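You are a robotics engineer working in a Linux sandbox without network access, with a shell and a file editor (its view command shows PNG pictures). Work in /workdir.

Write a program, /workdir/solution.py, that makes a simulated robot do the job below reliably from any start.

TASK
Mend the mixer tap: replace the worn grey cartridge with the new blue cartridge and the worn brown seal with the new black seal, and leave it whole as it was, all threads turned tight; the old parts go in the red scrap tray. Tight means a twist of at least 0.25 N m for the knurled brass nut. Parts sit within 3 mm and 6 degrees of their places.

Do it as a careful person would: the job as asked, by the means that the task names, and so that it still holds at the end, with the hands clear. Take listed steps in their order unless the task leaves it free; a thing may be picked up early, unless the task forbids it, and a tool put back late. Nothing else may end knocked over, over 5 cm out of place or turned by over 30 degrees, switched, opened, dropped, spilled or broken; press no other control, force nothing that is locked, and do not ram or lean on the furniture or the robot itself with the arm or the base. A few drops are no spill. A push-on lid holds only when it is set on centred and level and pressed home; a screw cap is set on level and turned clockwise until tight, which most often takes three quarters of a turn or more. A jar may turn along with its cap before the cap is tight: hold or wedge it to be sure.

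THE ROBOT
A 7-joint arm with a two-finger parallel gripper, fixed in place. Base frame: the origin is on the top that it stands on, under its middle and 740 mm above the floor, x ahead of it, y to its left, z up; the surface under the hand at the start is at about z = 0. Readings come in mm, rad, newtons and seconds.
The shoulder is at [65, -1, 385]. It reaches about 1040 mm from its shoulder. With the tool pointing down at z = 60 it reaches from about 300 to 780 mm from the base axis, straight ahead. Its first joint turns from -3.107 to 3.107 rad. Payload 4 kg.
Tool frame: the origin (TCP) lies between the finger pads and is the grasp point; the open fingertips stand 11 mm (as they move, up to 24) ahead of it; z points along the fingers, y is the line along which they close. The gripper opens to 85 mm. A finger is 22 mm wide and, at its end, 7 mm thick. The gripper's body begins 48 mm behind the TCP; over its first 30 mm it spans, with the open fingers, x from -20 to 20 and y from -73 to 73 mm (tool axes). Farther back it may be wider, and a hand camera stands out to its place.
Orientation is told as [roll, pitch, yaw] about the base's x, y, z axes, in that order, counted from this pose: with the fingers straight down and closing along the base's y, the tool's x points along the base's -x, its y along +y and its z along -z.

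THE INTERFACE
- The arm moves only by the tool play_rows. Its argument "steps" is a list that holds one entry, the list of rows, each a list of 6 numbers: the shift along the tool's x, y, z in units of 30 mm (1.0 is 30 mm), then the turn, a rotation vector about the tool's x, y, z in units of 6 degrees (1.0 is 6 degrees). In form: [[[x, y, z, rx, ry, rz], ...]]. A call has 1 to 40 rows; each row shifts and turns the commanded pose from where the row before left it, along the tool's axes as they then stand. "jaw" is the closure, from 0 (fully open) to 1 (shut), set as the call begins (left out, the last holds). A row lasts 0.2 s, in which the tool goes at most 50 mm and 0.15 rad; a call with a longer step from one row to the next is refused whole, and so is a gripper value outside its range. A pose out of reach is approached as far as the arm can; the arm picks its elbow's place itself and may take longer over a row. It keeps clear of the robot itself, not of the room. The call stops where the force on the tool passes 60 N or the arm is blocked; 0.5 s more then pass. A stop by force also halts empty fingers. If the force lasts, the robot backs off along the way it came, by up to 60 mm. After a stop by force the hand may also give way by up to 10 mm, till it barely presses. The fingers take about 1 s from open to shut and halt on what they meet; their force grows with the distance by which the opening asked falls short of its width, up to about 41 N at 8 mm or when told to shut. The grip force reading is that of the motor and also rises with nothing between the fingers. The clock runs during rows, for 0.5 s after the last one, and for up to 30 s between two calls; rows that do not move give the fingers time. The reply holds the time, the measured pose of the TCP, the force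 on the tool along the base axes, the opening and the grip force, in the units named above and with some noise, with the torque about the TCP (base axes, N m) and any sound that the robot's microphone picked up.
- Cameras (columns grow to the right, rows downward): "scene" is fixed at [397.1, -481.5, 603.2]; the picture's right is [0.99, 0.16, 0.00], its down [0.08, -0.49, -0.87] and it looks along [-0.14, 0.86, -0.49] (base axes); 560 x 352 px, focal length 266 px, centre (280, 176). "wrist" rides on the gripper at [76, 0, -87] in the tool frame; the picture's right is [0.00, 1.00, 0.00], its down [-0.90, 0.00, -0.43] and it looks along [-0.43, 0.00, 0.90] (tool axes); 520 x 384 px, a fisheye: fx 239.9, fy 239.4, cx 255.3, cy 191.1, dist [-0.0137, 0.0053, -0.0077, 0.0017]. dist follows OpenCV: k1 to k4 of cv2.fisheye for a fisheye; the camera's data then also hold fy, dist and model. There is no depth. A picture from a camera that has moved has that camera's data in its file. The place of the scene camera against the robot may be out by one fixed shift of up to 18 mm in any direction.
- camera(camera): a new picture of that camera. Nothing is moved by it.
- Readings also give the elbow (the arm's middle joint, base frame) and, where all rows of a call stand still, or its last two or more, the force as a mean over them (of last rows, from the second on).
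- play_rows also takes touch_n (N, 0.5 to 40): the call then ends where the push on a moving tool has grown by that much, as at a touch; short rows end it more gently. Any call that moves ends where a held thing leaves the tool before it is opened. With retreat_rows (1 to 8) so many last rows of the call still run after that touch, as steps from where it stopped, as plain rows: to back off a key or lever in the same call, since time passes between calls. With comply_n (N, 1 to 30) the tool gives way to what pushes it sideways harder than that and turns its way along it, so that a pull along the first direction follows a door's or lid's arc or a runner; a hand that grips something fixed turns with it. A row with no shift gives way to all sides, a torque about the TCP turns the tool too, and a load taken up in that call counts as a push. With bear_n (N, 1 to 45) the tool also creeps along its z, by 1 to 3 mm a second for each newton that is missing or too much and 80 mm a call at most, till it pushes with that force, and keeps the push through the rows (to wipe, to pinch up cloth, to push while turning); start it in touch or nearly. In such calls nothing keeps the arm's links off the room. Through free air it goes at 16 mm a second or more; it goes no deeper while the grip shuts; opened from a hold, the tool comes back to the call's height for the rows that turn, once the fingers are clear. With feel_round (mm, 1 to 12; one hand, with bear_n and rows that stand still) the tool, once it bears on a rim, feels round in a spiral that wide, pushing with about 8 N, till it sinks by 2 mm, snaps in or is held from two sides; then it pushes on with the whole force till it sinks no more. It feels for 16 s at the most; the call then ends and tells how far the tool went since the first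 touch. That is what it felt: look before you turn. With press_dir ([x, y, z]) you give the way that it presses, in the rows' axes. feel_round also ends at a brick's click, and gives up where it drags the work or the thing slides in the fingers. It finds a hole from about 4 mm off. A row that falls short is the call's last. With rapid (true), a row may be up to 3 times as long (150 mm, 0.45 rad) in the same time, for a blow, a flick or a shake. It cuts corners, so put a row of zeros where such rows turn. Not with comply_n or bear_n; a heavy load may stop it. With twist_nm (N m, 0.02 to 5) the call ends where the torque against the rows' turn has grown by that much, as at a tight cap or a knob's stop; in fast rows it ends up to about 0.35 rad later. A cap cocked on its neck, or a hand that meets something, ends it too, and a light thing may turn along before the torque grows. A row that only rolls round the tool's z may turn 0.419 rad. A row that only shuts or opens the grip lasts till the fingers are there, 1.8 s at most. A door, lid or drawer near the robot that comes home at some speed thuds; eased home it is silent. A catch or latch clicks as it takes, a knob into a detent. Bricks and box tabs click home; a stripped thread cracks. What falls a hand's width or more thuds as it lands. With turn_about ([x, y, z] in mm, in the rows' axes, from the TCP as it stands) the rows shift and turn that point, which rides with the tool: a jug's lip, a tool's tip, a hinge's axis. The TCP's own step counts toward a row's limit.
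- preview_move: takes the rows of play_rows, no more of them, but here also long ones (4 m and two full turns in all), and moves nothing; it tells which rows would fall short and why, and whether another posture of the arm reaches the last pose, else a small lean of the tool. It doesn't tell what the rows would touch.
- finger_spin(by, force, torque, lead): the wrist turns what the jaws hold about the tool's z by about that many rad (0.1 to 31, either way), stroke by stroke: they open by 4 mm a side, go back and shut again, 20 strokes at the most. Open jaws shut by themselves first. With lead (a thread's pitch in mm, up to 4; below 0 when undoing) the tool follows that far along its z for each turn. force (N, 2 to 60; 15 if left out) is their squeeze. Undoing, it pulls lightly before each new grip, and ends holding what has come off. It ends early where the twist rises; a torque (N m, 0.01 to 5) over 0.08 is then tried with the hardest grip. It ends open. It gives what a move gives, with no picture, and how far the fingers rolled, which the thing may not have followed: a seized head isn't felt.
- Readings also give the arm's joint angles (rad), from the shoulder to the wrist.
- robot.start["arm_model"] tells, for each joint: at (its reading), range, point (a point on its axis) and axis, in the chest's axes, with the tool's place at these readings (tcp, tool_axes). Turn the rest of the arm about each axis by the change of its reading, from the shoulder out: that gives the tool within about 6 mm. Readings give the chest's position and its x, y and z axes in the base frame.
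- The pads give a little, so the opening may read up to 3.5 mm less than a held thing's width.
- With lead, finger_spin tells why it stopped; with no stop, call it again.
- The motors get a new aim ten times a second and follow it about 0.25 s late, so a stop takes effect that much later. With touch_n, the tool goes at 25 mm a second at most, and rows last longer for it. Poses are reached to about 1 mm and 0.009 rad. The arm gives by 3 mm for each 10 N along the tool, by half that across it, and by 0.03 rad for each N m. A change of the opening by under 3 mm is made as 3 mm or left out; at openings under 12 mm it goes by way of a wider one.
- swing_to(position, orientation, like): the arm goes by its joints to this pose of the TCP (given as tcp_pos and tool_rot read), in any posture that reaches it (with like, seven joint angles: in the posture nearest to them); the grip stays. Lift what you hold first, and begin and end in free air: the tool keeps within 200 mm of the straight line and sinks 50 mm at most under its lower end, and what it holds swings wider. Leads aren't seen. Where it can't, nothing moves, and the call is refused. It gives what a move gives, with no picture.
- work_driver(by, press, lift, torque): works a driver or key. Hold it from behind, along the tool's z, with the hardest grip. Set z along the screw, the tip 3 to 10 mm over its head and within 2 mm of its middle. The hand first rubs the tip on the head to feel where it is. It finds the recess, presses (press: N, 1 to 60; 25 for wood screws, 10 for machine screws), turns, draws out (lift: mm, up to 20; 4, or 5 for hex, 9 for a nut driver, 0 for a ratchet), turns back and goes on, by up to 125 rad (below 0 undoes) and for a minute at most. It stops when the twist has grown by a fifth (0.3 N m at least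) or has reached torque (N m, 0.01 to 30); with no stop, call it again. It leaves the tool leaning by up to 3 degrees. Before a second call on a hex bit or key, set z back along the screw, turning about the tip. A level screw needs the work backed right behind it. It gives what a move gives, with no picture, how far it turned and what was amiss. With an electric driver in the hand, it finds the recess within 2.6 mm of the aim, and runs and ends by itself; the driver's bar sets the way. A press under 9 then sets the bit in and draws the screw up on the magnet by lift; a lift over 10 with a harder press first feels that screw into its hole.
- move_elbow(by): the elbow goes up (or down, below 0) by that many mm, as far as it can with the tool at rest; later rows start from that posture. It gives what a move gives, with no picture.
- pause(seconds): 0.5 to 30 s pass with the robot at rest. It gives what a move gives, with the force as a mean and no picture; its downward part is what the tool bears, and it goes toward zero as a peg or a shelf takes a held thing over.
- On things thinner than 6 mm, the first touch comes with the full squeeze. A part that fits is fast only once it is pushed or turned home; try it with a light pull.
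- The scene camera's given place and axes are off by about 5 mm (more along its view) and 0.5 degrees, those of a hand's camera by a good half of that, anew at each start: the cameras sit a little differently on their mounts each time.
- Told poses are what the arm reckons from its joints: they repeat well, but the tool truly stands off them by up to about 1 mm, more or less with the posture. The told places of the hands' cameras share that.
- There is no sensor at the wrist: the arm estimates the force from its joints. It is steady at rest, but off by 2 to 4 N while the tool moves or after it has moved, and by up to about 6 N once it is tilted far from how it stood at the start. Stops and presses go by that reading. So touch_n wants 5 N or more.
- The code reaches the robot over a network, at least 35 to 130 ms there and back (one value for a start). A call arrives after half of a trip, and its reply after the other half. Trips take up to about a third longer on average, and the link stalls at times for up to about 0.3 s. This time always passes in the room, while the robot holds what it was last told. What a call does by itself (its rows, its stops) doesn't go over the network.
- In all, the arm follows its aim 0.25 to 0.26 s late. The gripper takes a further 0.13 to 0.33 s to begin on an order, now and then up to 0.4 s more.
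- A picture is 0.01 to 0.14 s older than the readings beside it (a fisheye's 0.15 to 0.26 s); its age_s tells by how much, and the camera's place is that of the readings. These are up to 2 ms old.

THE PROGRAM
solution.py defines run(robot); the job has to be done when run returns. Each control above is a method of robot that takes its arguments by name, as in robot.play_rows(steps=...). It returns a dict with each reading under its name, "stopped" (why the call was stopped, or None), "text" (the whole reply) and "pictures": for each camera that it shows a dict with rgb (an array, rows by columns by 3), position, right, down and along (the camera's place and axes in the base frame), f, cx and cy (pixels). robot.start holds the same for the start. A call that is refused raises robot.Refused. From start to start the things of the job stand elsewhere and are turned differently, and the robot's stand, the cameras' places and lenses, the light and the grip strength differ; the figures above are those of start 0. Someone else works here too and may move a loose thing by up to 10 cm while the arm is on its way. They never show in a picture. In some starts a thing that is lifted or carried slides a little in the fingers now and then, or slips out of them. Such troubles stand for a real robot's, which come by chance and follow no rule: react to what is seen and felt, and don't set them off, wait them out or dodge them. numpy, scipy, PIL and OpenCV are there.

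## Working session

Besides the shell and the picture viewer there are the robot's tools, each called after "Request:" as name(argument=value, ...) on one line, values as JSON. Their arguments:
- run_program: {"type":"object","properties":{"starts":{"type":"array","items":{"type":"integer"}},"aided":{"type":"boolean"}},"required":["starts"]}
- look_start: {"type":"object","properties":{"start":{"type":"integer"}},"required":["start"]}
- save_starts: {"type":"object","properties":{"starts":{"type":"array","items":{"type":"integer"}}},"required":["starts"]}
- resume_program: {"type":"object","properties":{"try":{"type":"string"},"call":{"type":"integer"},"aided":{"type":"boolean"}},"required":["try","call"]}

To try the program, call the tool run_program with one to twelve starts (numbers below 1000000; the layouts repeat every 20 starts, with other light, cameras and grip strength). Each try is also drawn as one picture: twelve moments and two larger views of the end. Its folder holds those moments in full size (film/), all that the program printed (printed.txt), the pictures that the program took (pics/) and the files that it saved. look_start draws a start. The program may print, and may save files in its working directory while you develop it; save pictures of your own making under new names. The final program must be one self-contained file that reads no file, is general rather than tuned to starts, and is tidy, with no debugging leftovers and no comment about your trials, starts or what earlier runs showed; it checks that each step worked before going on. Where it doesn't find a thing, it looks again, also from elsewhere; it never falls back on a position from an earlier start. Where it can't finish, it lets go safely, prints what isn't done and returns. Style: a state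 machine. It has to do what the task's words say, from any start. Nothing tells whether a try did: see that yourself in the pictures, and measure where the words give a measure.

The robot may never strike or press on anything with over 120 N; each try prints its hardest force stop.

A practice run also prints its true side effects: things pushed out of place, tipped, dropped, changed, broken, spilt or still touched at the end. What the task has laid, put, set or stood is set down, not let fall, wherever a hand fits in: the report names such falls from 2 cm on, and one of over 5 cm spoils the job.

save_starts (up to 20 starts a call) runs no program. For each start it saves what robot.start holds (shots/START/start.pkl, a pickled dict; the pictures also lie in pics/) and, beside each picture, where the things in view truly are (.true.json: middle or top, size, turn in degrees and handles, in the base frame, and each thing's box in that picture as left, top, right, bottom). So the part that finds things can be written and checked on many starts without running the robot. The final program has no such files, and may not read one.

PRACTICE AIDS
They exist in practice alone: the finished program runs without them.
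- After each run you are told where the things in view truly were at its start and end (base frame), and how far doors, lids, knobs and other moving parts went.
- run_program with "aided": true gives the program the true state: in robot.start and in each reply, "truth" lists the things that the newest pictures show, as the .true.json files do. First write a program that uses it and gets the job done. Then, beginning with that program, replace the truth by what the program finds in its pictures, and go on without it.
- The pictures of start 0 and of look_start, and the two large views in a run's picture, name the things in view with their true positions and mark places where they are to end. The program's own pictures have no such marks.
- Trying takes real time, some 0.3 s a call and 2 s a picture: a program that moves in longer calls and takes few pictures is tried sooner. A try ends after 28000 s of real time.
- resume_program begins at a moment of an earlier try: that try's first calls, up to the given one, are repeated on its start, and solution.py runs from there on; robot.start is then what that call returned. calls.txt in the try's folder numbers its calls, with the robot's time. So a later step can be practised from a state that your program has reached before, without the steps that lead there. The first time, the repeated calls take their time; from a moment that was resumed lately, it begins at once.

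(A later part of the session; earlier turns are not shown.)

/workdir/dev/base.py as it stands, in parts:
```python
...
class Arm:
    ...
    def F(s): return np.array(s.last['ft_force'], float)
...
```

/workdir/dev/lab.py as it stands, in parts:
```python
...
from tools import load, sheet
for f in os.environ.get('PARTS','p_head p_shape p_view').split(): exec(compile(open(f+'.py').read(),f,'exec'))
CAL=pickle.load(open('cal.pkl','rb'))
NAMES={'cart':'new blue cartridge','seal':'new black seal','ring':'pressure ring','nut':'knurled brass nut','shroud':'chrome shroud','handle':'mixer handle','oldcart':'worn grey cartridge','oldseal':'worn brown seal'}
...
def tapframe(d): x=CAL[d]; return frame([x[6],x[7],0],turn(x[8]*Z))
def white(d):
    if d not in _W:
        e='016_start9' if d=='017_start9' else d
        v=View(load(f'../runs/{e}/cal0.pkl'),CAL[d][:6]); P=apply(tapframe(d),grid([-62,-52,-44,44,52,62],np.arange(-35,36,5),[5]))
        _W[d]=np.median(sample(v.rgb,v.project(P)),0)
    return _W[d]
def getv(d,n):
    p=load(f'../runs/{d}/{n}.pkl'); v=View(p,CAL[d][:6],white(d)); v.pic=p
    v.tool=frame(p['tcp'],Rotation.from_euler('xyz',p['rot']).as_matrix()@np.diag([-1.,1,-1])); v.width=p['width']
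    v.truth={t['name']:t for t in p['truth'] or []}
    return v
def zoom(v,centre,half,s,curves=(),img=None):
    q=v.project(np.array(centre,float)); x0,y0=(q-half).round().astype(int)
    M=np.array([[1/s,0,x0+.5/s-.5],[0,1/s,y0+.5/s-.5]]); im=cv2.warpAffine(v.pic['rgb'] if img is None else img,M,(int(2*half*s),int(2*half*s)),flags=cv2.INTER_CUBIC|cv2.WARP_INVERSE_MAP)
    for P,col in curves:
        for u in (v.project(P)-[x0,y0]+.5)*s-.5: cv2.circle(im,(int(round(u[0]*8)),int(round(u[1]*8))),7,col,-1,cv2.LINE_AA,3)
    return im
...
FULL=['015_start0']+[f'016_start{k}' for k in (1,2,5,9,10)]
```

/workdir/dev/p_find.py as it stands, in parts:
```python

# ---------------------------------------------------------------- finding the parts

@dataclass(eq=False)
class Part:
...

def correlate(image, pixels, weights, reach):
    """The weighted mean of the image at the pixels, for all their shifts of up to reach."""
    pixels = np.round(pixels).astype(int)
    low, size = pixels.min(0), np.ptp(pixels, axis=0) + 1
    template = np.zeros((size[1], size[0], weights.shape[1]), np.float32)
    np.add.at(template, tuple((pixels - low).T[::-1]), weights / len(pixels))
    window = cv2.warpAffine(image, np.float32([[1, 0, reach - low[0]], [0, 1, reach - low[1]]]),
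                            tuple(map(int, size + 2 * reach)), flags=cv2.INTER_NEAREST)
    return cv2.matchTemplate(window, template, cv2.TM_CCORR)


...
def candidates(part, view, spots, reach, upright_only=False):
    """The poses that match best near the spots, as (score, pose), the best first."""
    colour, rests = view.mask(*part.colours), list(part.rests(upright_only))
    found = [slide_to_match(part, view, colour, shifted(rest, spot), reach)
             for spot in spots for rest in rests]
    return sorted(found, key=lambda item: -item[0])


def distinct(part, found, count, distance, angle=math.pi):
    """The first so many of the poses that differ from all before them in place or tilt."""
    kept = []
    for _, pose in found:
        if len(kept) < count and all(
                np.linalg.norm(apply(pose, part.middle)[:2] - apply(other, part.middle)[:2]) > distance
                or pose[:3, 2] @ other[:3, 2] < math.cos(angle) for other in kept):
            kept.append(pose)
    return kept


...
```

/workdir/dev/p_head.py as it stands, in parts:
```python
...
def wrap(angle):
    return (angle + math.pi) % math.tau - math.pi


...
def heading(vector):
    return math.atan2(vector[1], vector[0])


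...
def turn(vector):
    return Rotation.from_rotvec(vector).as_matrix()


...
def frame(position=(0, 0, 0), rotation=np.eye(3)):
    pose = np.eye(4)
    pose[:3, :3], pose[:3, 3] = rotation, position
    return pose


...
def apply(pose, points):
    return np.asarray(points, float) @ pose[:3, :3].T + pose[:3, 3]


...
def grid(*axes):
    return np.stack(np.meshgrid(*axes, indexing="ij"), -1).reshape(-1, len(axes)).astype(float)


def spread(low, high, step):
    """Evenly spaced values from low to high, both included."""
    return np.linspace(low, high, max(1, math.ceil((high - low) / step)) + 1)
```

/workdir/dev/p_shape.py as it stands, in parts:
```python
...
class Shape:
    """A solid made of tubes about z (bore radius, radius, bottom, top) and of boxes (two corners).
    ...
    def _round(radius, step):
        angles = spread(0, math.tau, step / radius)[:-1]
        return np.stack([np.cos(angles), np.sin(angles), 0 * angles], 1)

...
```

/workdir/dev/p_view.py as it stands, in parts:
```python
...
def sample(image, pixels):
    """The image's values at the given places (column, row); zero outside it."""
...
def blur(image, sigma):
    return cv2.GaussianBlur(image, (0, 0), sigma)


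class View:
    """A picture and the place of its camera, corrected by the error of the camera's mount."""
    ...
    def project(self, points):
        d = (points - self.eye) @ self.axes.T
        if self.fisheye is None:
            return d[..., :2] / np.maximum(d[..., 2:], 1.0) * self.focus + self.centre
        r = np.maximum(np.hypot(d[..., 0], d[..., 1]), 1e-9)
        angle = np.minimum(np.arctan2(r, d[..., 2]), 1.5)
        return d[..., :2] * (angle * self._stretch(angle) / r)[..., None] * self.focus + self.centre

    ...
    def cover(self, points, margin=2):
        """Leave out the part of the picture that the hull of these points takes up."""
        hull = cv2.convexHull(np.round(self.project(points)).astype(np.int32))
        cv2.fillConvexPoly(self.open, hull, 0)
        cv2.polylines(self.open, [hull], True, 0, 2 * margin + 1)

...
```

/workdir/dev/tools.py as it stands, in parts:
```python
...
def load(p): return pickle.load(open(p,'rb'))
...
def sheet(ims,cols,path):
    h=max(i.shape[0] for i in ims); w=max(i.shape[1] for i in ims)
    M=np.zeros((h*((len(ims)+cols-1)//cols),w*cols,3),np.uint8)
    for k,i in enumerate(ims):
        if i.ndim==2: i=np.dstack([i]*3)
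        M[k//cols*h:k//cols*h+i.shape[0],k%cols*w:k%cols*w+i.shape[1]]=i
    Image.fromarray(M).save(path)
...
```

```bash
cd /workdir/dev; python -c "
import pickle,numpy as np
d=pickle.load(open('../shots/0/start.pkl','rb'))
for k,v in d.items():
    if k not in('pictures','text'): print(k,v)
print({k:{a:(b if a!='rgb' else b.shape) for a,b in v.items()} for k,v in d['pictures'].items()})
"; grep -h "dropped at" ../runs/019_*/log.txt | cut -c1-130 | sort | head -70
```

```text
stopped None
clock 0.0
tcp_pos [77.7, 453.2, 373.0]
tool_rot [0.002, 0.0, 0.0]
ft_force [-0.2, 0.1, 0.0]
ft_torque [-0.02, -0.02, 0.0]
width 85.3
finger_force 0.1
joint angles [1.461, 0.377, -0.098, 1.499, 0.038, 1.267, 1.58]
elbow [81.9, 152.9, 776.1]
chest position [-0.1, -0.1, 384.9]
chest axes [[1.0, 0.0005, 0.0], [-0.0005, 1.0, 0.0], [0.0, 0.0, 1.0]]
arm_model {'at': [1.46049, 0.37717, -0.09809, 1.49889, 0.03752, 1.26641, 1.57882], 'range': [[-3.05433, 3.05433], [-2.19911, 2.19911], [-3.05433, 3.05433], [0.03491, 2.53073], [-3.05433, 3.05433], [-2.04204, 2.04204], [-3.05433, 3.05433]], 'point': [[60.0, 0.0, -128.3], [65.3, -0.6, 0.0], [80.2, 75.7, 195.6], [82.4, 152.9, 391.4], [77.5, 351.9, 329.4], [78.1, 453.0, 297.8], [77.9, 453.1, 130.3]], 'axis': [[0.0, 0.0, 1.0], [-0.9939, 0.1101, 0.0], [-0.0405, -0.3661, -0.9297], [-0.9992, 0.019, 0.0361], [-0.0073, -0.9543, 0.2987], [-1.0, 0.0078, 0.0002], [0.0002, -0.001, 1.0]], 'slides': [False, False, False, False, False, False, False], 'tcp': [77.9, 453.3, -11.7], 'tool_axes': [[-1.0, -0.0003, 0.0002], [-0.0003, 1.0, 0.001], [-0.0002, 0.001, -1.0]]}
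{'scene': {'position': array([ 397.1, -481.5,  603.2]), 'right': array([0.9875, 0.1578, 0.    ]), 'down': array([ 0.0781, -0.4886, -0.869 ]), 'along': array([-0.1371,  0.8581, -0.4948]), 'f': 266.5, 'cx': 280.0, 'cy': 176.0, 'age_s': 0.017, 'rgb': (352, 560, 3)}, 'wrist': {'position': array([  1. , 453.1, 458.6]), 'right': array([-5.e-04,  1.e+00,  7.e-04]), 'down': array([9.027e-01, 2.000e-04, 4.303e-01]), 'along': array([ 4.303e-01,  8.000e-04, -9.027e-01]), 'f': 239.9, 'cx': 255.3, 'cy': 191.1, 'fy': 239.4, 'dist': array([-0.0137,  0.0053, -0.0077,  0.0017]), 'model': 'fisheye', 'age_s': 0.172, 'rgb': (384, 520, 3)}}
cart dropped at -103 -21 165 lies [-178.   29.   40.] tilt 0 yaw -15.0 [4.0, 76.0]
cart dropped at -24 -121 165 lies [ -85. -162.   40.] tilt 0 yaw -29.0 [4.0, 76.0]
cart dropped at -24 -123 165 lies [ -92. -116.   19.] tilt 84 yaw -138.0 [-9.0, 46.0]
cart dropped at -40 -201 111 lies [  -3. -371.   15.] tilt 90 yaw 89.0 [-5.0, 35.0]
cart dropped at -48 -244 128 lies [-174.  -29.   40.] tilt 0 yaw 39.0 [4.0, 76.0]
cart dropped at 128 -192 117 lies [ 107. -248.   15.] tilt 90 yaw 29.0 [-3.0, 34.0]
cart dropped at 83 -16 165 lies [181. -50.  20.] tilt 89 yaw -139.0 [4.0, 36.0]
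handle dropped at -108 -162 158 lies [-101.   50.   13.] tilt 0 yaw 177.0 [0.0, 25.0]
handle dropped at -140 -93 132 lies [-152. -145.   13.] tilt 0 yaw 6.0 [0.0, 25.0]
handle dropped at -186 -124 158 lies [-182. -155.   13.] tilt 0 yaw -28.0 [0.0, 25.0]
handle dropped at -99 -66 165 lies [-178.   21.   13.] tilt 0 yaw -100.0 [0.0, 25.0]
handle dropped at 107 -21 165 lies [278.   1.  26.] tilt 90 yaw -126.0 [3.0, 50.0]
handle dropped at 119 -178 161 lies [ 139. -218.   13.] tilt 0 yaw -29.0 [0.0, 25.0]
handle dropped at 128 -192 119 lies [ 121. -208.   13.] tilt 0 yaw 1.0 [0.0, 25.0]
handle dropped at 138 -206 156 lies [124. -56.  24.] tilt 70 yaw -172.0 [-1.0, 48.0]
handle dropped at 179 -120 159 lies [ 130. -129.   13.] tilt 0 yaw 88.0 [0.0, 25.0]
handle dropped at 82 -123 103 lies [ 117. -150.   16.] tilt 90 yaw -33.0 [-12.0, 45.0]
nut dropped at -105 -70 165 lies [-106.  -42.   16.] tilt 0 yaw 50.0 [0.0, 32.0]
nut dropped at -32 -160 153 lies [-127.  -40.   16.] tilt 180 yaw 108.0 [0.0, 32.0]
nut dropped at -36 -181 114 lies [ 0.  0. 85.] tilt 0 yaw -39.0 [69.0, 101.0]
nut dropped at -38 -189 102 lies [ 0.  0. 85.] tilt 0 yaw 0.0 [69.0, 101.0]
nut dropped at -92 -18 165 lies [-233.  -82.   26.] tilt 90 yaw 8.0 [-5.0, 58.0]
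nut dropped at 107 -21 165 lies [ 155. -658. -700.] tilt 114 yaw 21.0 [-734.0, -666.0]
nut dropped at 22 -111 165 lies [ 761. -476. -718.] tilt 90 yaw -89.0 [-748.0, -687.0]
nut dropped at 64 -13 165 lies [371. 142.  22.] tilt 90 yaw 179.0 [-9.0, 53.0]
nut dropped at 90 -18 165 lies [278. -36.  20.] tilt 180 yaw 108.0 [4.0, 36.0]
nut dropped at 92 -18 165 lies [218. 442.  22.] tilt 90 yaw -78.0 [-9.0, 54.0]
oldcart dropped at -140 -210 102 lies [-233. -286.   15.] tilt 90 yaw -86.0 [-8.0, 38.0]
oldcart dropped at -32 -159 129 lies [ 0.  0. 89.] tilt 0 yaw -7.0 [53.0, 125.0]
oldcart dropped at -82 -16 165 lies [-201.   83.   15.] tilt 90 yaw -167.0 [-8.0, 39.0]
oldcart dropped at 152 -102 154 lies [ 0.  0. 90.] tilt 1 yaw 1.0 [54.0, 126.0]
oldcart dropped at 153 -102 139 lies [ 0.  0. 89.] tilt 0 yaw 0.0 [53.0, 125.0]
oldcart dropped at 212 -142 138 lies [ 123. -171.   15.] tilt 90 yaw -48.0 [-7.0, 37.0]
oldcart dropped at 78 -16 165 lies [-1. -1. 91.] tilt 3 yaw -4.0 [54.0, 128.0]
oldcart dropped at 97 -65 165 lies [   1. -128.   18.] tilt 90 yaw -133.0 [0.0, 36.0]
oldseal dropped at -103 -69 165 lies [-101.  -66.  152.] tilt 3 yaw 1.0 [147.0, 157.0]
oldseal dropped at -112 -75 145 lies [ -89. -106.    4.] tilt 0 yaw -5.0 [0.0, 8.0]
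oldseal dropped at -201 -134 150 lies [ 0.  0. 87.] tilt 0 yaw 0.0 [83.0, 91.0]
oldseal dropped at -215 -144 158 lies [-350.   -8.    4.] tilt 0 yaw 133.0 [0.0, 8.0]
oldseal dropped at -42 -212 145 lies [-318. -216.   17.] tilt 90 yaw 31.0 [-5.0, 38.0]
oldseal dropped at -73 -109 102 lies [ -72. -110.   82.] tilt 2 yaw -5.0 [77.0, 87.0]
oldseal dropped at 101 -68 165 lies [ 99. -69. 151.] tilt 13 yaw -7.0 [142.0, 160.0]
oldseal dropped at 99 -148 95 lies [ 46. -72.  16.] tilt 90 yaw 129.0 [-7.0, 39.0]
ring dropped at -210 -140 100 lies [-212. -141.    4.] tilt 0 yaw -6.0 [0.0, 7.0]
ring dropped at -59 -12 165 lies [-80.   6.  18.] tilt 90 yaw -98.0 [-7.0, 42.0]
ring dropped at 136 -203 139 lies [ 140. -194.    4.] tilt 0 yaw 0.0 [0.0, 7.0]
ring dropped at 215 -144 98 lies [ 200. -144.    4.] tilt 0 yaw 39.0 [0.0, 7.0]
ring dropped at 25 -126 165 lies [  21. -125.    4.] tilt 0 yaw 6.0 [0.0, 7.0]
ring dropped at 39 -194 124 lies [  48. -184.   18.] tilt 90 yaw -64.0 [-6.0, 41.0]
ring dropped at 43 -214 120 lies [  37. -218.  100.] tilt 17 yaw -2.0 [89.0, 110.0]
ring dropped at 47 -235 127 lies [  50. -238.    4.] tilt 0 yaw 7.0 [0.0, 7.0]
seal dropped at -111 -166 129 lies [-132. -171.   15.] tilt 52 yaw -13.0 [-3.0, 33.0]
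seal dropped at -60 -12 165 lies [-39.  26.  12.] tilt 180 yaw -70.0 [8.0, 16.0]
seal dropped at -62 -12 165 lies [-154. -142.    8.] tilt 0 yaw -20.0 [4.0, 12.0]
seal dropped at -77 -15 165 lies [-219.  -66.    8.] tilt 0 yaw 39.0 [4.0, 12.0]
seal dropped at -94 -19 165 lies [-114.   16.    4.] tilt 0 yaw -171.0 [0.0, 8.0]
seal dropped at 105 -158 122 lies [-235.   37.    8.] tilt 0 yaw -15.0 [4.0, 12.0]
seal dropped at 27 -133 112 lies [ 51. -88.  17.] tilt 91 yaw 18.0 [-6.0, 39.0]
shroud dropped at -107 -160 123 lies [ -85. -162.   23.] tilt 0 yaw 25.0 [4.0, 42.0]
shroud dropped at -122 -182 101 lies [-142.  -86.   19.] tilt 180 yaw 26.0 [0.0, 38.0]
shroud dropped at -139 -208 150 lies [-125. -126.   19.] tilt 0 yaw 15.0 [0.0, 38.0]
shroud dropped at -24 -120 165 lies [ -52. -258.   19.] tilt 0 yaw -7.0 [0.0, 38.0]
shroud dropped at -63 -94 165 lies [-265.  117.   19.] tilt 180 yaw -9.0 [0.0, 38.0]
shroud dropped at 167 -112 136 lies [192.  10.  29.] tilt 90 yaw 81.0 [-1.0, 59.0]
shroud dropped at 181 -121 142 lies [ 181. -122.  131.] tilt 12 yaw -38.0 [106.0, 156.0]
shroud dropped at 204 -136 164 lies [ 201. -138.  154.] tilt 12 yaw -1.0 [128.0, 180.0]
shroud dropped at 39 -196 118 lies [ 55. -88.  19.] tilt 180 yaw 30.0 [0.0, 38.0]
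shroud dropped at 67 -13 165 lies [230. -28.  23.] tilt 180 yaw 105.0 [4.0, 42.0]
```

```bash
cd /workdir/dev; cat > p_hand.py <<'EOF'


# ---------------------------------------------------------------- the hand

DOWN = np.diag([-1.0, 1.0, -1.0])      # the tool's axes with the fingers straight down, at yaw 0
WIDE_OPEN = 85.0


def fingertips(opening):
    """How far the fingertips stand ahead of the TCP; they swing on an arc as they close."""
    return 11 + 0.922 * (math.sqrt(57.1 ** 2 - (opening / 2 - 4.9) ** 2) - 43)


def finger_boxes(opening):
    """Pads, fingers, links and palm as boxes (two corners) in the tool's frame."""
    pad, tip = opening / 2, fingertips(opening)
    half = [((-11, pad, tip - 18), (11, pad + 8, tip)),
            ((-12, pad, tip - 42), (12, pad + 15, tip - 18)),
            ((-19, pad + 2, tip - 62), (19, pad + 31, tip - 42)),
            ((-20, 0, -80), (20, max(pad + 31, 60), -48))]
    return half + [((low[0], -high[1], low[2]), (high[0], -low[1], high[2])) for low, high in half]


def hand_points(opening):
    """Points all over the hand, its camera and the wrist, in the tool's frame."""
    fingers = Shape(boxes=finger_boxes(opening), step=4)
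    body = Shape([(0, 52, -350, -150)], [((-38, -62, -150), (38, 62, -80)),
                                         ((38, -24, -130), (100, 24, -72))], step=10)
    return np.vstack([fingers.hull, body.hull])
EOF
cat > t11.py <<'EOF'
import os; os.environ['PARTS']='p_head p_shape p_view p_find p_hand'
from lab import *
ims=[]
for d,n in [('016_start9','cal0'),('016_start1','nut_tap'),('016_start2','ring_on_up'),('016_start5','cart_on_up'),('016_start10','shroud_on_up'),('016_start9','seal_on_up')]:
    v=getv(d,n); im=v.pic['rgb'].copy()
    for lo,hi in finger_boxes(v.width):
        P=v.project(apply(v.tool,grid(*[spread(a,b,6) for a,b in zip(lo,hi)])))
        cv2.polylines(im,[cv2.convexHull(P.round().astype(np.int32))],True,(255,0,255),1)
    ims.append(cv2.resize(im[170:],None,fx=1.4,fy=1.4)); print(v.width,fingertips(v.width))
sheet(ims,2,'/tmp/a.png')
EOF
python t11.py
```

```text
85.1 10.934414064913476
65.6 17.28774019171529
34.8 22.72321986403921
22.0 23.698920945589364
50.8 20.490285710663976
19.3 23.817724173851786
```

View /tmp/a.png

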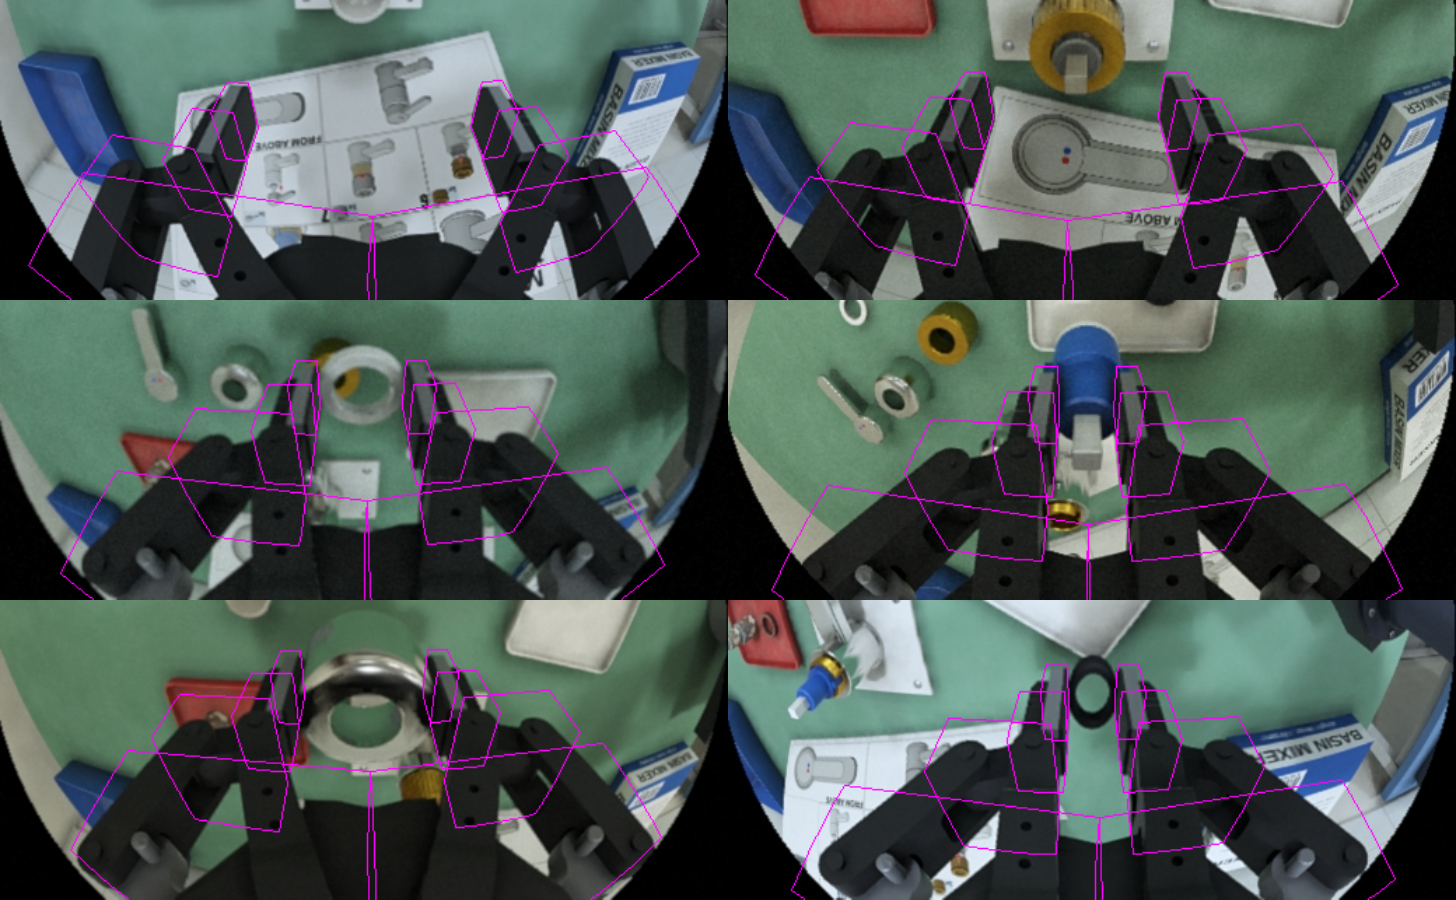

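```bash
cd /workdir/dev; sed -i 's/    return 11 + 0.922/    return 11.8 + 0.922/' p_hand.py
cat > p_things.py <<'EOF'


# ---------------------------------------------------------------- the things of the job

@dataclass(eq=False)
class Thing:
    name: str
    shape: Shape
    colours: tuple
    symmetry: float = 0.0     # the least turn about its axis after which it is the same; 0 if round
    seat: float = 0.0         # the height of its foot in the tap
    waist: float = 0.0        # the height over its foot at which it is gripped
    width: float = 0.0        # its diameter there
    pose: np.ndarray = None

    @cached_property
    def middle(self):
        return (self.shape.hull.min(0) + self.shape.hull.max(0)) / 2

    @cached_property
    def radius(self):
        return np.abs(self.shape.hull - self.middle).max()

    @property
    def flat(self):
        """It is a ring, the same either way up."""
        return self.shape.height < 10

    @property
    def levered(self):
        return self.symmetry > math.pi

    @property
    def place(self):
        return apply(self.pose, self.middle)

    def rests(self, upright_only):
        """The poses in which it can lie on a level top, with its middle over the origin."""
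        ways = [(np.eye(3), self.symmetry)]
        if not upright_only:
            if not self.flat:
                ways.append((turn(math.pi * Y), self.symmetry))
            if self.levered:
                ways += [(turn(side * math.pi / 2 * Y) @ turn(side * 0.12 * Z), math.tau) for side in (-1, 1)]
            else:
                ways.append((turn(math.pi / 2 * X), math.pi if self.flat else math.tau))
        step = 8 / self.radius
        for rotation, span in ways:
            for angle in np.arange(0, span or step, step):
                turned = turn(angle * Z) @ rotation
                yield frame([*-(turned @ self.middle)[:2], -(self.shape.hull @ turned[2]).min()], turned)


PLATE = np.array([69.55, 59.68, 6.0])                            # the corner of the tap's plate
DOTS = np.array([[-3.45, -8.64, 25.8], [3.45, -8.64, 25.8]])     # red and blue, on the handle
STEM_TOP = 125.0
TRAY = np.array([75.0, 55.0, 16.0])
TRAY_FLOOR = 4.0


def make_tap():
    boxes = [(PLATE * [-1, -1, 0], PLATE), ((-12, -102, 40), (12, -24, 56))]
    return Thing("tap", Shape([(0, 25, 6, 68), (0, 19, 68, 83)], boxes, step=4), ("grey",), math.tau)


def make_tray(name, colour):
    x, y, z = TRAY
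    boxes = [((-x, -y, 0), (x, y, TRAY_FLOOR)), ((-x, -y, 0), (x, 4 - y, z)), ((-x, y - 4, 0), (x, y, z)),
             ((-x, -y, 0), (4 - x, y, z)), ((x - 4, -y, 0), (x, y, z))]
    return Thing(name, Shape(boxes=boxes, step=5), (colour,), math.pi)


def make_parts():
    """The parts in the order in which they come off, then the two new ones."""
    handle = Shape([(0, 20.8, 0, 21), (0, 19, 21, 25)], [((-9.65, -81.3, 19.5), (9.65, -19, 25))],
                   rims=[(20.8, 0), (20, 23.35)])
    shroud = Shape([(23.5, 25.55, 0, 32), (12.1, 23.3, 32, 36), (12.1, 20, 36, 38)],
                   rims=[(25.55, 0), (23.5, 0), (24.3, 33), (12.1, 38), (12.1, 35.5)])
    nut = Shape([(19.15, 22.5, 0, 32), (11.65, 22, 29, 32)],
                rims=[(22.5, 0), (19.15, 0), (22, 32), (11.65, 32), (11.65, 29)])
    ring = Shape([(11.45, 17.4, 0, 7)])
    seal = Shape([(11.35, 16.4, 1.8, 7)])
    cartridge = Shape([(0, 15, 0, 30), (0, 10.8, 30, 54)],
                      [((-4.5, -4.5, 54), (4.5, 4.5, 72)), ((-18, -3, 21), (18, 3, 30))])
    return [Thing("handle", handle, ("grey", "black"), math.tau, 106.5, 11.5, 42),
            Thing("shroud", shroud, ("grey", "black"), 0, 68, 16, 51),
            Thing("nut", nut, ("brass",), 0, 69, 16, 45),
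            Thing("pressure ring", ring, ("grey",), 0, 91, 3.5, 35),
            Thing("worn seal", seal, ("brown",), 0, 83, 4, 33),
            Thing("worn cartridge", cartridge, ("grey", "brown"), math.pi, 53, 43, 22),
            Thing("new cartridge", cartridge, ("blue",), math.pi, 53, 43, 22),
            Thing("new seal", seal, ("black",), 0, 83, 4, 33)]
EOF
python - <<'EOF'
s=open('p_find.py').read()
i=s.index('@dataclass'); j=s.index('def correlate')
s=s[:i]+s[j:]
s=s.replace('finding the parts','finding things')
s=s.replace('''def distinct(''','''def likely_spots(thing, view, count, mask=None):
    """The places on the table where the picture has a patch of the thing's size and colour."""
    mask = view.mask(*thing.colours) if mask is None else mask
    cell, steps = 5, np.arange(-140, 141)
    points = view.eye * [1, 1, 0] + grid(steps * cell, steps * cell, [thing.middle[2] / 2])
    chart = sample(mask, view.project(points)).reshape(len(steps), -1)
    patch = blur(chart, 0.6 * thing.radius / cell) - blur(chart, 1.2 * thing.radius / cell)
    peaks = (patch == cv2.dilate(patch, np.ones((7, 7)))) & (patch > 0.03)
    return points[peaks.ravel()][np.argsort(-patch[peaks])[:count]] * [1, 1, 0]


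def distinct(''')
open('p_find.py','w').write(s)
s=open('lab.py').read()
s=s.replace("'p_head p_shape p_view'","'p_head p_shape p_things p_hand p_view p_find'")
s=s.replace("    v.truth={","    if cover:\n        for lo,hi in finger_boxes(v.width): v.cover(apply(v.tool,grid(*[spread(a,b,8) for a,b in zip(lo,hi)])),1)\n    v.truth={").replace("def getv(d,n):","def getv(d,n,cover=True):")
s+="\nPARTS=dict(zip(['handle','shroud','nut','ring','oldseal','oldcart','cart','seal'],make_parts()))\nfrom multiprocessing import Pool\ncv2.setNumThreads(1)\ndef pmap(f,jobs):\n    with Pool(2) as P: return [r for r in P.map(f,jobs,1) if r is not None]\n"
open('lab.py','w').write(s)
EOF
cat > p_white.py <<'EOF'
def white_of(picture):
    """The colour that white has in this camera's pictures, judged by the green table."""
    rgb = picture["rgb"].reshape(-1, 3) + 1.0
    green = (rgb[:, 1] > 1.12 * rgb[:, 0]) & (rgb[:, 1] > rgb[:, 2]) & (rgb[:, 1] > 50)
    if green.mean() < 0.02:
        return None
    return np.median(rgb[green], 0) / np.exp(np.array([HUES["green"][0], 0, HUES["green"][1]]) - 0.21)
EOF
cat > t12.py <<'EOF'
from lab import *
import json,glob
exec(open('p_white.py').read())
tap=make_tap()
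def job(k):
    st=load(f'../shots/{k}/start.pkl'); p=st['pictures']['wrist']; v=View(p,white=white_of(p)); v.pic=p
    tool=frame(st['tcp_pos'],Rotation.from_euler('xyz',st['tool_rot']).as_matrix()@DOWN)
    for lo,hi in finger_boxes(85): v.cover(apply(tool,grid(*[spread(a,b,8) for a,b in zip(lo,hi)])),1)
    T={}
    for f in glob.glob(f'../shots/{k}/pics/*.true.json'):
        j=json.load(open(f)); j=j if isinstance(j,list) else j.get('things',j)
        for t in j: T[t['name']]=t
    S=T['chrome shroud']; c=np.array(S['centre'])*[1,1,0]; out=f'{k} d={np.linalg.norm(c-tool[:3,3]*[1,1,0]):.0f}'
    for vv in (v,View(st['pictures']['scene'],white=white_of(st['pictures']['scene']))):
        t0=time.time(); sp=likely_spots(tap,vv,8); mid=apply(frame(c,turn(math.radians(S['yaw'])*Z)),tap.middle)
        dist=np.linalg.norm((sp-mid)[:,:2],axis=1)
        f=candidates(tap,vv,sp,45,True); best=distinct(tap,f,3,60)
        sc=[[s for s,q in f if q is b][0] for b in best]
        out+=f' | spot#{dist.argmin()} {dist.min():.0f} '+' '.join(f'[{s:.2f} e{np.linalg.norm(b[:3,3]-c):.0f} y{math.degrees(wrap(heading(b[:3,0])-math.radians(S["yaw"]))):.0f}]' for s,b in zip(sc,best))+f' {time.time()-t0:.0f}s'
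    return out
print('\n'.join(pmap(job,range(20))))
EOF
python t12.py
```

```text
0 d=249 | spot#1 224 [0.13 e762 y-1] [0.13 e239 y72] [0.11 e716 y95] 4s | spot#0 222 [0.12 e232 y-13] [0.11 e545 y-89] [0.09 e499 y163] 3s
1 d=204 | spot#5 5 [0.19 e3 y-2] [0.12 e185 y174] [0.12 e750 y157] 3s | spot#5 3 [0.27 e2 y-2] [0.13 e170 y-10] [0.08 e472 y-2] 3s
2 d=80 | spot#7 9 [0.22 e2 y2] [0.14 e780 y84] [0.14 e760 y-94] 4s | spot#6 217 [0.12 e252 y169] [0.12 e583 y96] [0.11 e575 y90] 3s
3 d=146 | spot#3 6 [0.25 e2 y-1] [0.14 e214 y-7] [0.11 e460 y177] 3s | spot#0 20 [0.21 e10 y4] [0.15 e852 y-1] [0.13 e217 y-7] 3s
4 d=147 | spot#1 15 [0.23 e6 y-2] [0.14 e658 y176] [0.14 e620 y-19] 3s | spot#2 10 [0.16 e7 y-2] [0.14 e185 y-99] [0.12 e262 y171] 3s
5 d=304 | spot#1 202 [0.15 e256 y89] [0.13 e473 y-7] [0.12 e694 y-83] 3s | spot#0 197 [0.15 e734 y-163] [0.12 e857 y-180] [0.11 e771 y4] 3s
6 d=408 | spot#2 12 [0.21 e3 y1] [0.16 e518 y89] [0.16 e339 y89] 3s | spot#2 11 [0.15 e14 y1] [0.14 e779 y78] [0.11 e491 y-90] 2s
7 d=288 | spot#4 26 [0.17 e538 y-175] [0.16 e6 y180] [0.13 e321 y106] 4s | spot#4 540 [0.13 e558 y-90] [0.11 e1098 y89] [0.11 e536 y-84] 3s
8 d=97 | spot#0 10 [0.28 e5 y1] [0.13 e249 y171] [0.13 e214 y-28] 3s | spot#0 228 [0.12 e975 y-87] [0.12 e682 y1] [0.11 e226 y148] 3s
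9 d=320 | spot#7 21 [0.19 e3 y-2] [0.12 e234 y105] [0.12 e211 y-31] 4s | spot#0 15 [0.24 e10 y-2] [0.12 e551 y94] [0.11 e469 y-130] 3s
10 d=195 | spot#1 6 [0.19 e8 y3] [0.16 e305 y-178] [0.14 e206 y-14] 4s | spot#0 203 [0.13 e611 y-178] [0.13 e1021 y80] [0.12 e215 y-14] 3s
11 d=176 | spot#2 10 [0.23 e5 y0] [0.18 e291 y108] [0.13 e713 y119] 4s | spot#1 27 [0.18 e16 y0] [0.10 e855 y-162] [0.09 e749 y-3] 2s
12 d=424 | spot#3 4 [0.20 e5 y1] [0.11 e654 y154] [0.10 e165 y-104] 3s | spot#0 233 [0.12 e246 y-64] [0.11 e788 y86] [0.10 e227 y-161] 2s
13 d=282 | spot#0 186 [0.18 e331 y78] [0.11 e209 y158] [0.11 e437 y-174] 3s | spot#1 14 [0.25 e1 y-1] [0.14 e195 y-21] [0.10 e507 y-1] 3s
14 d=331 | spot#1 6 [0.22 e1 y-0] [0.12 e258 y85] [0.11 e380 y136] 3s | spot#3 53 [0.14 e13 y-0] [0.10 e397 y90] [0.10 e736 y-88] 2s
15 d=267 | spot#5 8 [0.19 e1 y3] [0.15 e259 y-179] [0.13 e257 y164] 3s | spot#3 219 [0.11 e387 y136] [0.11 e261 y-20] [0.10 e207 y-88] 3s
16 d=186 | spot#5 8 [0.27 e3 y2] [0.17 e162 y107] [0.17 e562 y-89] 3s | spot#2 13 [0.19 e15 y-3] [0.13 e155 y107] [0.12 e881 y90] 3s
17 d=161 | spot#0 9 [0.29 e3 y1] [0.15 e620 y-21] [0.14 e224 y-158] 3s | spot#0 17 [0.18 e18 y180] [0.13 e484 y-90] [0.10 e216 y4] 3s
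18 d=366 | spot#0 215 [0.19 e526 y-88] [0.12 e439 y-179] [0.11 e197 y-139] 3s | spot#0 15 [0.23 e23 y0] [0.11 e654 y28] [0.11 e989 y-99] 2s
19 d=201 | spot#6 13 [0.23 e5 y-1] [0.11 e209 y7] [0.09 e451 y177] 3s | spot#1 9 [0.22 e12 y-1] [0.13 e204 y7] [0.13 e820 y-177] 2s
```

```bash
cd /workdir/dev; cat > t12.py <<'EOF'
from lab import *
import json,glob
exec(open('p_white.py').read())
tap=make_tap(); tray=make_tray('scrap','red')
def job(k):
    st=load(f'../shots/{k}/start.pkl'); p=st['pictures']['wrist']; v=View(p,white=white_of(p)); v.pic=p
    tool=frame(st['tcp_pos'],Rotation.from_euler('xyz',st['tool_rot']).as_matrix()@DOWN)
    for lo,hi in finger_boxes(85): v.cover(apply(tool,grid(*[spread(a,b,8) for a,b in zip(lo,hi)])),1)
    T={}
    for f in glob.glob(f'../shots/{k}/pics/*.true.json'):
        j=json.load(open(f)); j=j if isinstance(j,list) else j.get('things',j)
        for t in j: T[t['name']]=t
    S=T['chrome shroud']; F=frame(np.array(S['centre'])*[1,1,0],turn(math.radians(S['yaw'])*Z)); out=f'{k}'
    for vv in (v,View(st['pictures']['scene'],white=white_of(st['pictures']['scene']))):
        t0=time.time(); sp=likely_spots(tray,vv,4)
        f=candidates(tray,vv,sp,40,True); best=distinct(tray,f,2,60)
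        sc=[[s for s,q in f if q is b][0] for b in best]
        out+=f' | '+' '.join(f'[{s:.2f} {apply(np.linalg.inv(F),b[:3,3])[:2].round()} y{math.degrees(wrap(2*(heading(b[:3,0])-math.radians(S["yaw"]))))/2:.0f}]' for s,b in zip(sc,best))+f' {time.time()-t0:.0f}s'
    return out
print('\n'.join(pmap(job,range(20))))
EOF
python t12.py
```

```text
0 | [0.29 [192. -24.] y2] 0s |  0s
1 | [0.23 [184. -21.] y-2] 0s | [0.31 [183. -15.] y-2] 0s
2 | [0.15 [186. -14.] y-0] 0s | [0.09 [181. -30.] y-0] 0s
3 | [0.15 [183. -17.] y-2] 0s | [0.30 [178. -22.] y-2] 1s
4 | [0.39 [190. -19.] y-0] 0s | [0.29 [184. -23.] y-0] 0s
5 | [0.29 [190. -20.] y-1] 0s |  0s
6 | [0.21 [187. -26.] y1] 0s | [0.32 [187. -36.] y1] 0s
7 | [0.24 [191. -11.] y1] 0s |  0s
8 | [0.32 [185. -18.] y-2] 0s |  0s
9 | [0.06 [139.  16.] y-30] [0.03 [192. -25.] y-5] 0s | [0.30 [203. -16.] y1] 0s
10 | [0.16 [176. -23.] y3] 0s | [0.22 [197. -40.] y-3] 0s
11 | [0.27 [197. -20.] y0] 0s | [0.26 [175. -38.] y0] 0s
12 | [0.33 [181. -28.] y1] 0s |  0s
13 | [0.16 [179. -11.] y-4] 0s | [0.31 [187. -12.] y-1] 0s
14 | [0.32 [189. -21.] y0] 0s |  0s
15 | [0.30 [187. -24.] y-1] 1s |  0s
16 | [0.35 [189. -18.] y-0] 0s | [0.26 [176. -36.] y-0] 0s
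17 | [0.38 [185. -21.] y1] 0s | [0.30 [187. -44.] y1] 0s
18 | [0.08 [185. -19.] y0] 0s | [0.27 [168. -40.] y0] 0s
19 | [0.03 [164. -30.] y-87] [0.01 [ 97. -58.] y25] 0s | [0.34 [187. -15.] y-2] 0s
```

```bash
cd /workdir/dev; cat > t12.py <<'EOF'
from lab import *
import json,glob
exec(open('p_white.py').read())
tap=make_tap(); tray=make_tray('scrap','red')
def find(vv,F):
    t0=time.time(); sp=likely_spots(tray,vv,4)
    T=candidates(tray,vv,sp,40,True)[0][1]
    sp=T[:3,3]+grid(np.arange(-300,301,60),np.arange(-300,301,60),[0])
    near=grid([-20,0,20],[-20,0,20],[0])
    grey=sample(vv.mask('grey'),vv.project(sp[:,None]+near)).mean(1)
    sp=sp[(grey>.3)&(np.linalg.norm(sp-T[:3,3],axis=1)<300)]
    f=candidates(tap,vv,sp,35,True); best=distinct(tap,f,3,60)
    sc=[[s for s,q in f if q is b][0] for b in best]
    return f'{len(sp)} '+' '.join(f'[{s:.2f} e{np.linalg.norm(b[:3,3]-F[:3,3]):.0f} y{math.degrees(wrap(heading(b[:3,0])-heading(F[:3,0]))):.0f}]' for s,b in zip(sc,best))+f' {time.time()-t0:.0f}s'
def job(k):
    if isinstance(k,str):
        p=load(f'../runs/{k}/over0.pkl'); v=getv(k,'over0'); w=white(k)
        return k+' '+find(v,tapframe(k))+f' white {(white_of(p)/w).round(2)}'
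    st=load(f'../shots/{k}/start.pkl'); p=st['pictures']['wrist']; v=View(p,white=white_of(p)); v.pic=p
    tool=frame(st['tcp_pos'],Rotation.from_euler('xyz',st['tool_rot']).as_matrix()@DOWN)
    for lo,hi in finger_boxes(85): v.cover(apply(tool,grid(*[spread(a,b,8) for a,b in zip(lo,hi)])),1)
    T={}
    for f in glob.glob(f'../shots/{k}/pics/*.true.json'):
        j=json.load(open(f)); j=j if isinstance(j,list) else j.get('things',j)
        for t in j: T[t['name']]=t
    S=T['chrome shroud']; F=frame(np.array(S['centre'])*[1,1,0],turn(math.radians(S['yaw'])*Z))
    return f'{k} '+find(v,F)
print('\n'.join(pmap(job,[0,5,7,13,18,10]+[d for d in CAL if d[:3]!='017'])))
EOF
python t12.py
```

```text
0 22 [0.19 e6 y-1] [0.08 e190 y72] [0.07 e184 y169] 8s
5 21 [0.12 e8 y-1] [0.11 e224 y95] [0.09 e182 y50] 8s
7 10 [0.17 e7 y1] [0.06 e264 y10] [0.05 e76 y-169] 4s
13 17 [0.12 e203 y-100] [0.11 e6 y-1] [0.10 e209 y78] 7s
18 10 [0.12 e222 y170] [0.07 e267 y-76] [0.07 e315 y-71] 4s
10 16 [0.19 e8 y3] [0.15 e200 y165] [0.11 e201 y-116] 7s
015_start0 19 [0.25 e3 y-1] [0.12 e190 y164] [0.12 e184 y164] 8s white [0.93 0.94 0.93]
016_start1 12 [0.25 e1 y-2] [0.14 e170 y163] [0.10 e272 y-112] 5s white [0.85 0.87 0.85]
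016_start2 18 [0.23 e4 y-3] [0.10 e150 y175] [0.08 e175 y169] 9s white [0.77 0.8  0.79]
016_start4 15 [0.27 e3 y-2] [0.12 e185 y177] [0.11 e174 y166] 6s white [1.03 1.03 1.01]
016_start5 18 [0.26 e2 y-1] [0.13 e194 y-180] [0.09 e231 y175] 8s white [0.8  0.83 0.82]
016_start6 8 [0.26 e0 y1] [0.07 e26 y-124] [0.06 e47 y89] 5s white [1.05 1.03 0.98]
016_start9 14 [0.25 e4 y-2] [0.12 e206 y-170] [0.10 e241 y-175] 7s white [0.96 0.98 0.98]
016_start10 14 [0.24 e4 y-2] [0.13 e204 y171] [0.10 e202 y171] 7s white [0.81 0.84 0.82]
016_start15 17 [0.25 e4 y3] [0.11 e27 y-122] [0.11 e174 y170] 8s white [0.97 0.99 0.98]
019_start23 13 [0.23 e2 y-2] [0.13 e229 y-177] [0.10 e225 y103] 5s white [0.91 0.92 0.9 ]
019_start27 10 [0.25 e2 y1] [0.10 e250 y106] [0.07 e26 y-124] 5s white [0.88 0.91 0.87]
019_start28 11 [0.25 e3 y1] [0.10 e247 y171] [0.09 e28 y-172] 7s white [0.98 0.99 0.98]
019_start31 10 [0.27 e1 y-1] [0.07 e81 y5] [0.07 e27 y-123] 5s white [0.95 0.96 0.95]
019_start32 15 [0.25 e1 y0] [0.12 e99 y-110] [0.10 e170 y-110] 8s white [1.02 1.01 0.96]
019_start33 13 [0.26 e2 y-1] [0.10 e200 y169] [0.10 e191 y-180] 6s white [0.88 0.9  0.88]
019_start34 14 [0.26 e2 y-1] [0.12 e254 y-89] [0.11 e262 y175] 6s white [0.89 0.91 0.88]
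019_start36 17 [0.25 e2 y2] [0.16 e169 y106] [0.10 e234 y-89] 8s white [0.9  0.92 0.9 ]
019_start37 11 [0.23 e2 y1] [0.10 e225 y106] [0.06 e29 y-129] 6s white [0.76 0.8  0.79]
019_start38 11 [0.28 e1 y0] [0.10 e228 y-99] [0.07 e27 y-122] 5s white [0.84 0.85 0.83]
```

```bash
cd /workdir/dev; cat > t13.py <<'EOF'
from lab import *
exec(open('p_white.py').read())
for d in FULL+['016_start4','019_start37']:
    out=[]
    for n in ['over0','cal0','cal1','cal2','cal5','nut_tap','seal_look0','seal_look1','seal_on_up','ring_look1','seal_done','end']:
        try: p=load(f'../runs/{d}/{n}.pkl')
        except Exception: continue
        out.append(f'{n}:{white_of(p)[1]:.0f}')
    print(d,white(d),' '.join(out))
ims=[]
for d in [d for d in CAL if d[:3]!='017']:
    v=getv(d,'cal0'); t=v.truth.get(NAMES['seal'])
    if not t: continue
    P=apply(frame(t['centre']),13.8*Shape._round(13.8,3)+3*Z); w=white_of(v.pic)
    print(d,'seal',np.log(np.percentile(sample(v.rgb*white(d)/w,v.project(P)).max(1),[10,50,90])+.02),np.log(np.median(sample(v.rgb,v.project(P)),0)+.02))
    ims.append(zoom(v,t['centre'],30,3))
sheet(ims,7,'/tmp/a.png')
EOF
python t13.py
```

```text
015_start0 [210.79 217.42 211.5 ] over0:205 cal0:204 cal1:190 cal2:190 cal5:199 nut_tap:206 seal_look0:213 seal_look1:202 seal_on_up:190 ring_look1:217 seal_done:190 end:207
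016_start1 [183.71 190.4  185.44] over0:167 cal0:169 cal1:157 cal2:158 cal5:162 nut_tap:162 seal_look0:157 seal_look1:162 seal_on_up:160 ring_look1:174 seal_done:149 end:184
016_start2 [171.56 184.03 179.45] over0:147 cal0:167 cal1:153 cal2:155 cal5:162 nut_tap:158 seal_look0:160 seal_look1:148 seal_on_up:147 ring_look1:174 seal_done:151 end:175
016_start5 [198.97 200.52 187.88] over0:167 cal0:176 cal1:160 cal2:170 cal5:164 nut_tap:148 seal_look0:171 seal_look1:176 seal_on_up:170 ring_look1:174 seal_done:163 end:171
016_start9 [189.13 199.86 207.89] over0:196 cal0:185 cal1:189 cal2:197 cal5:186 nut_tap:200 seal_look0:183 seal_look1:175 seal_on_up:200 ring_look1:199 seal_done:189 end:194
016_start10 [191.62 192.08 178.92] over0:162 cal0:167 cal1:170 cal2:169 cal5:159 nut_tap:164 seal_look0:170 seal_look1:164 seal_on_up:171 ring_look1:190 seal_done:155 end:157
016_start4 [191.17 186.59 177.71] over0:192 cal0:180 cal1:200 cal2:212 cal5:194 nut_tap:174
019_start37 [187.04 187.87 178.62] over0:151 cal0:162 cal1:160 cal2:155 cal5:153
015_start0 seal [-1.58 -1.44 -1.28] [-1.6  -1.54 -1.52]
016_start1 seal [-1.67 -1.3  -0.98] [-1.49 -1.46 -1.43]
016_start2 seal [-1.1  -0.85 -0.69] [-1.02 -0.96 -0.96]
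016_start4 seal [-1.22 -0.91  0.05] [-0.97 -0.98 -0.96]
016_start5 seal [-1.46 -1.32 -1.21] [-1.49 -1.47 -1.48]
016_start6 seal [-1.41 -1.2  -0.88] [-1.28 -1.32 -1.39]
016_start9 seal [-1.36 -0.64 -0.25] [-0.76 -0.74 -0.72]
016_start10 seal [-1.68 -0.86 -0.29] [-1.05 -1.03 -1.02]
016_start15 seal [-1.21 -0.64 -0.43] [-0.8  -0.77 -0.76]
019_start23 seal [-1.89 -1.6  -1.27] [-1.77 -1.75 -1.79]
019_start27 seal [-1.38 -0.99  0.31] [-1.17 -1.17 -1.2 ]
019_start28 seal [-1.24 -0.94 -0.83] [-1.   -1.   -1.01]
019_start31 seal [-1.21 -0.28 -0.02] [-0.41 -0.4  -0.38]
019_start32 seal [-1.88 -1.43 -0.75] [-1.49 -1.51 -1.53]
019_start33 seal [-1.23 -0.71 -0.45] [-0.81 -0.82 -0.79]
019_start34 seal [-2.08 -0.73 -0.13] [-0.89 -0.87 -0.88]
019_start36 seal [-1.2  -0.54 -0.35] [-0.67 -0.66 -0.64]
019_start37 seal [-1.4  -1.07 -0.76] [-1.29 -1.25 -1.23]
019_start38 seal [-1.45 -1.25 -1.1 ] [-1.35 -1.36 -1.36]
```

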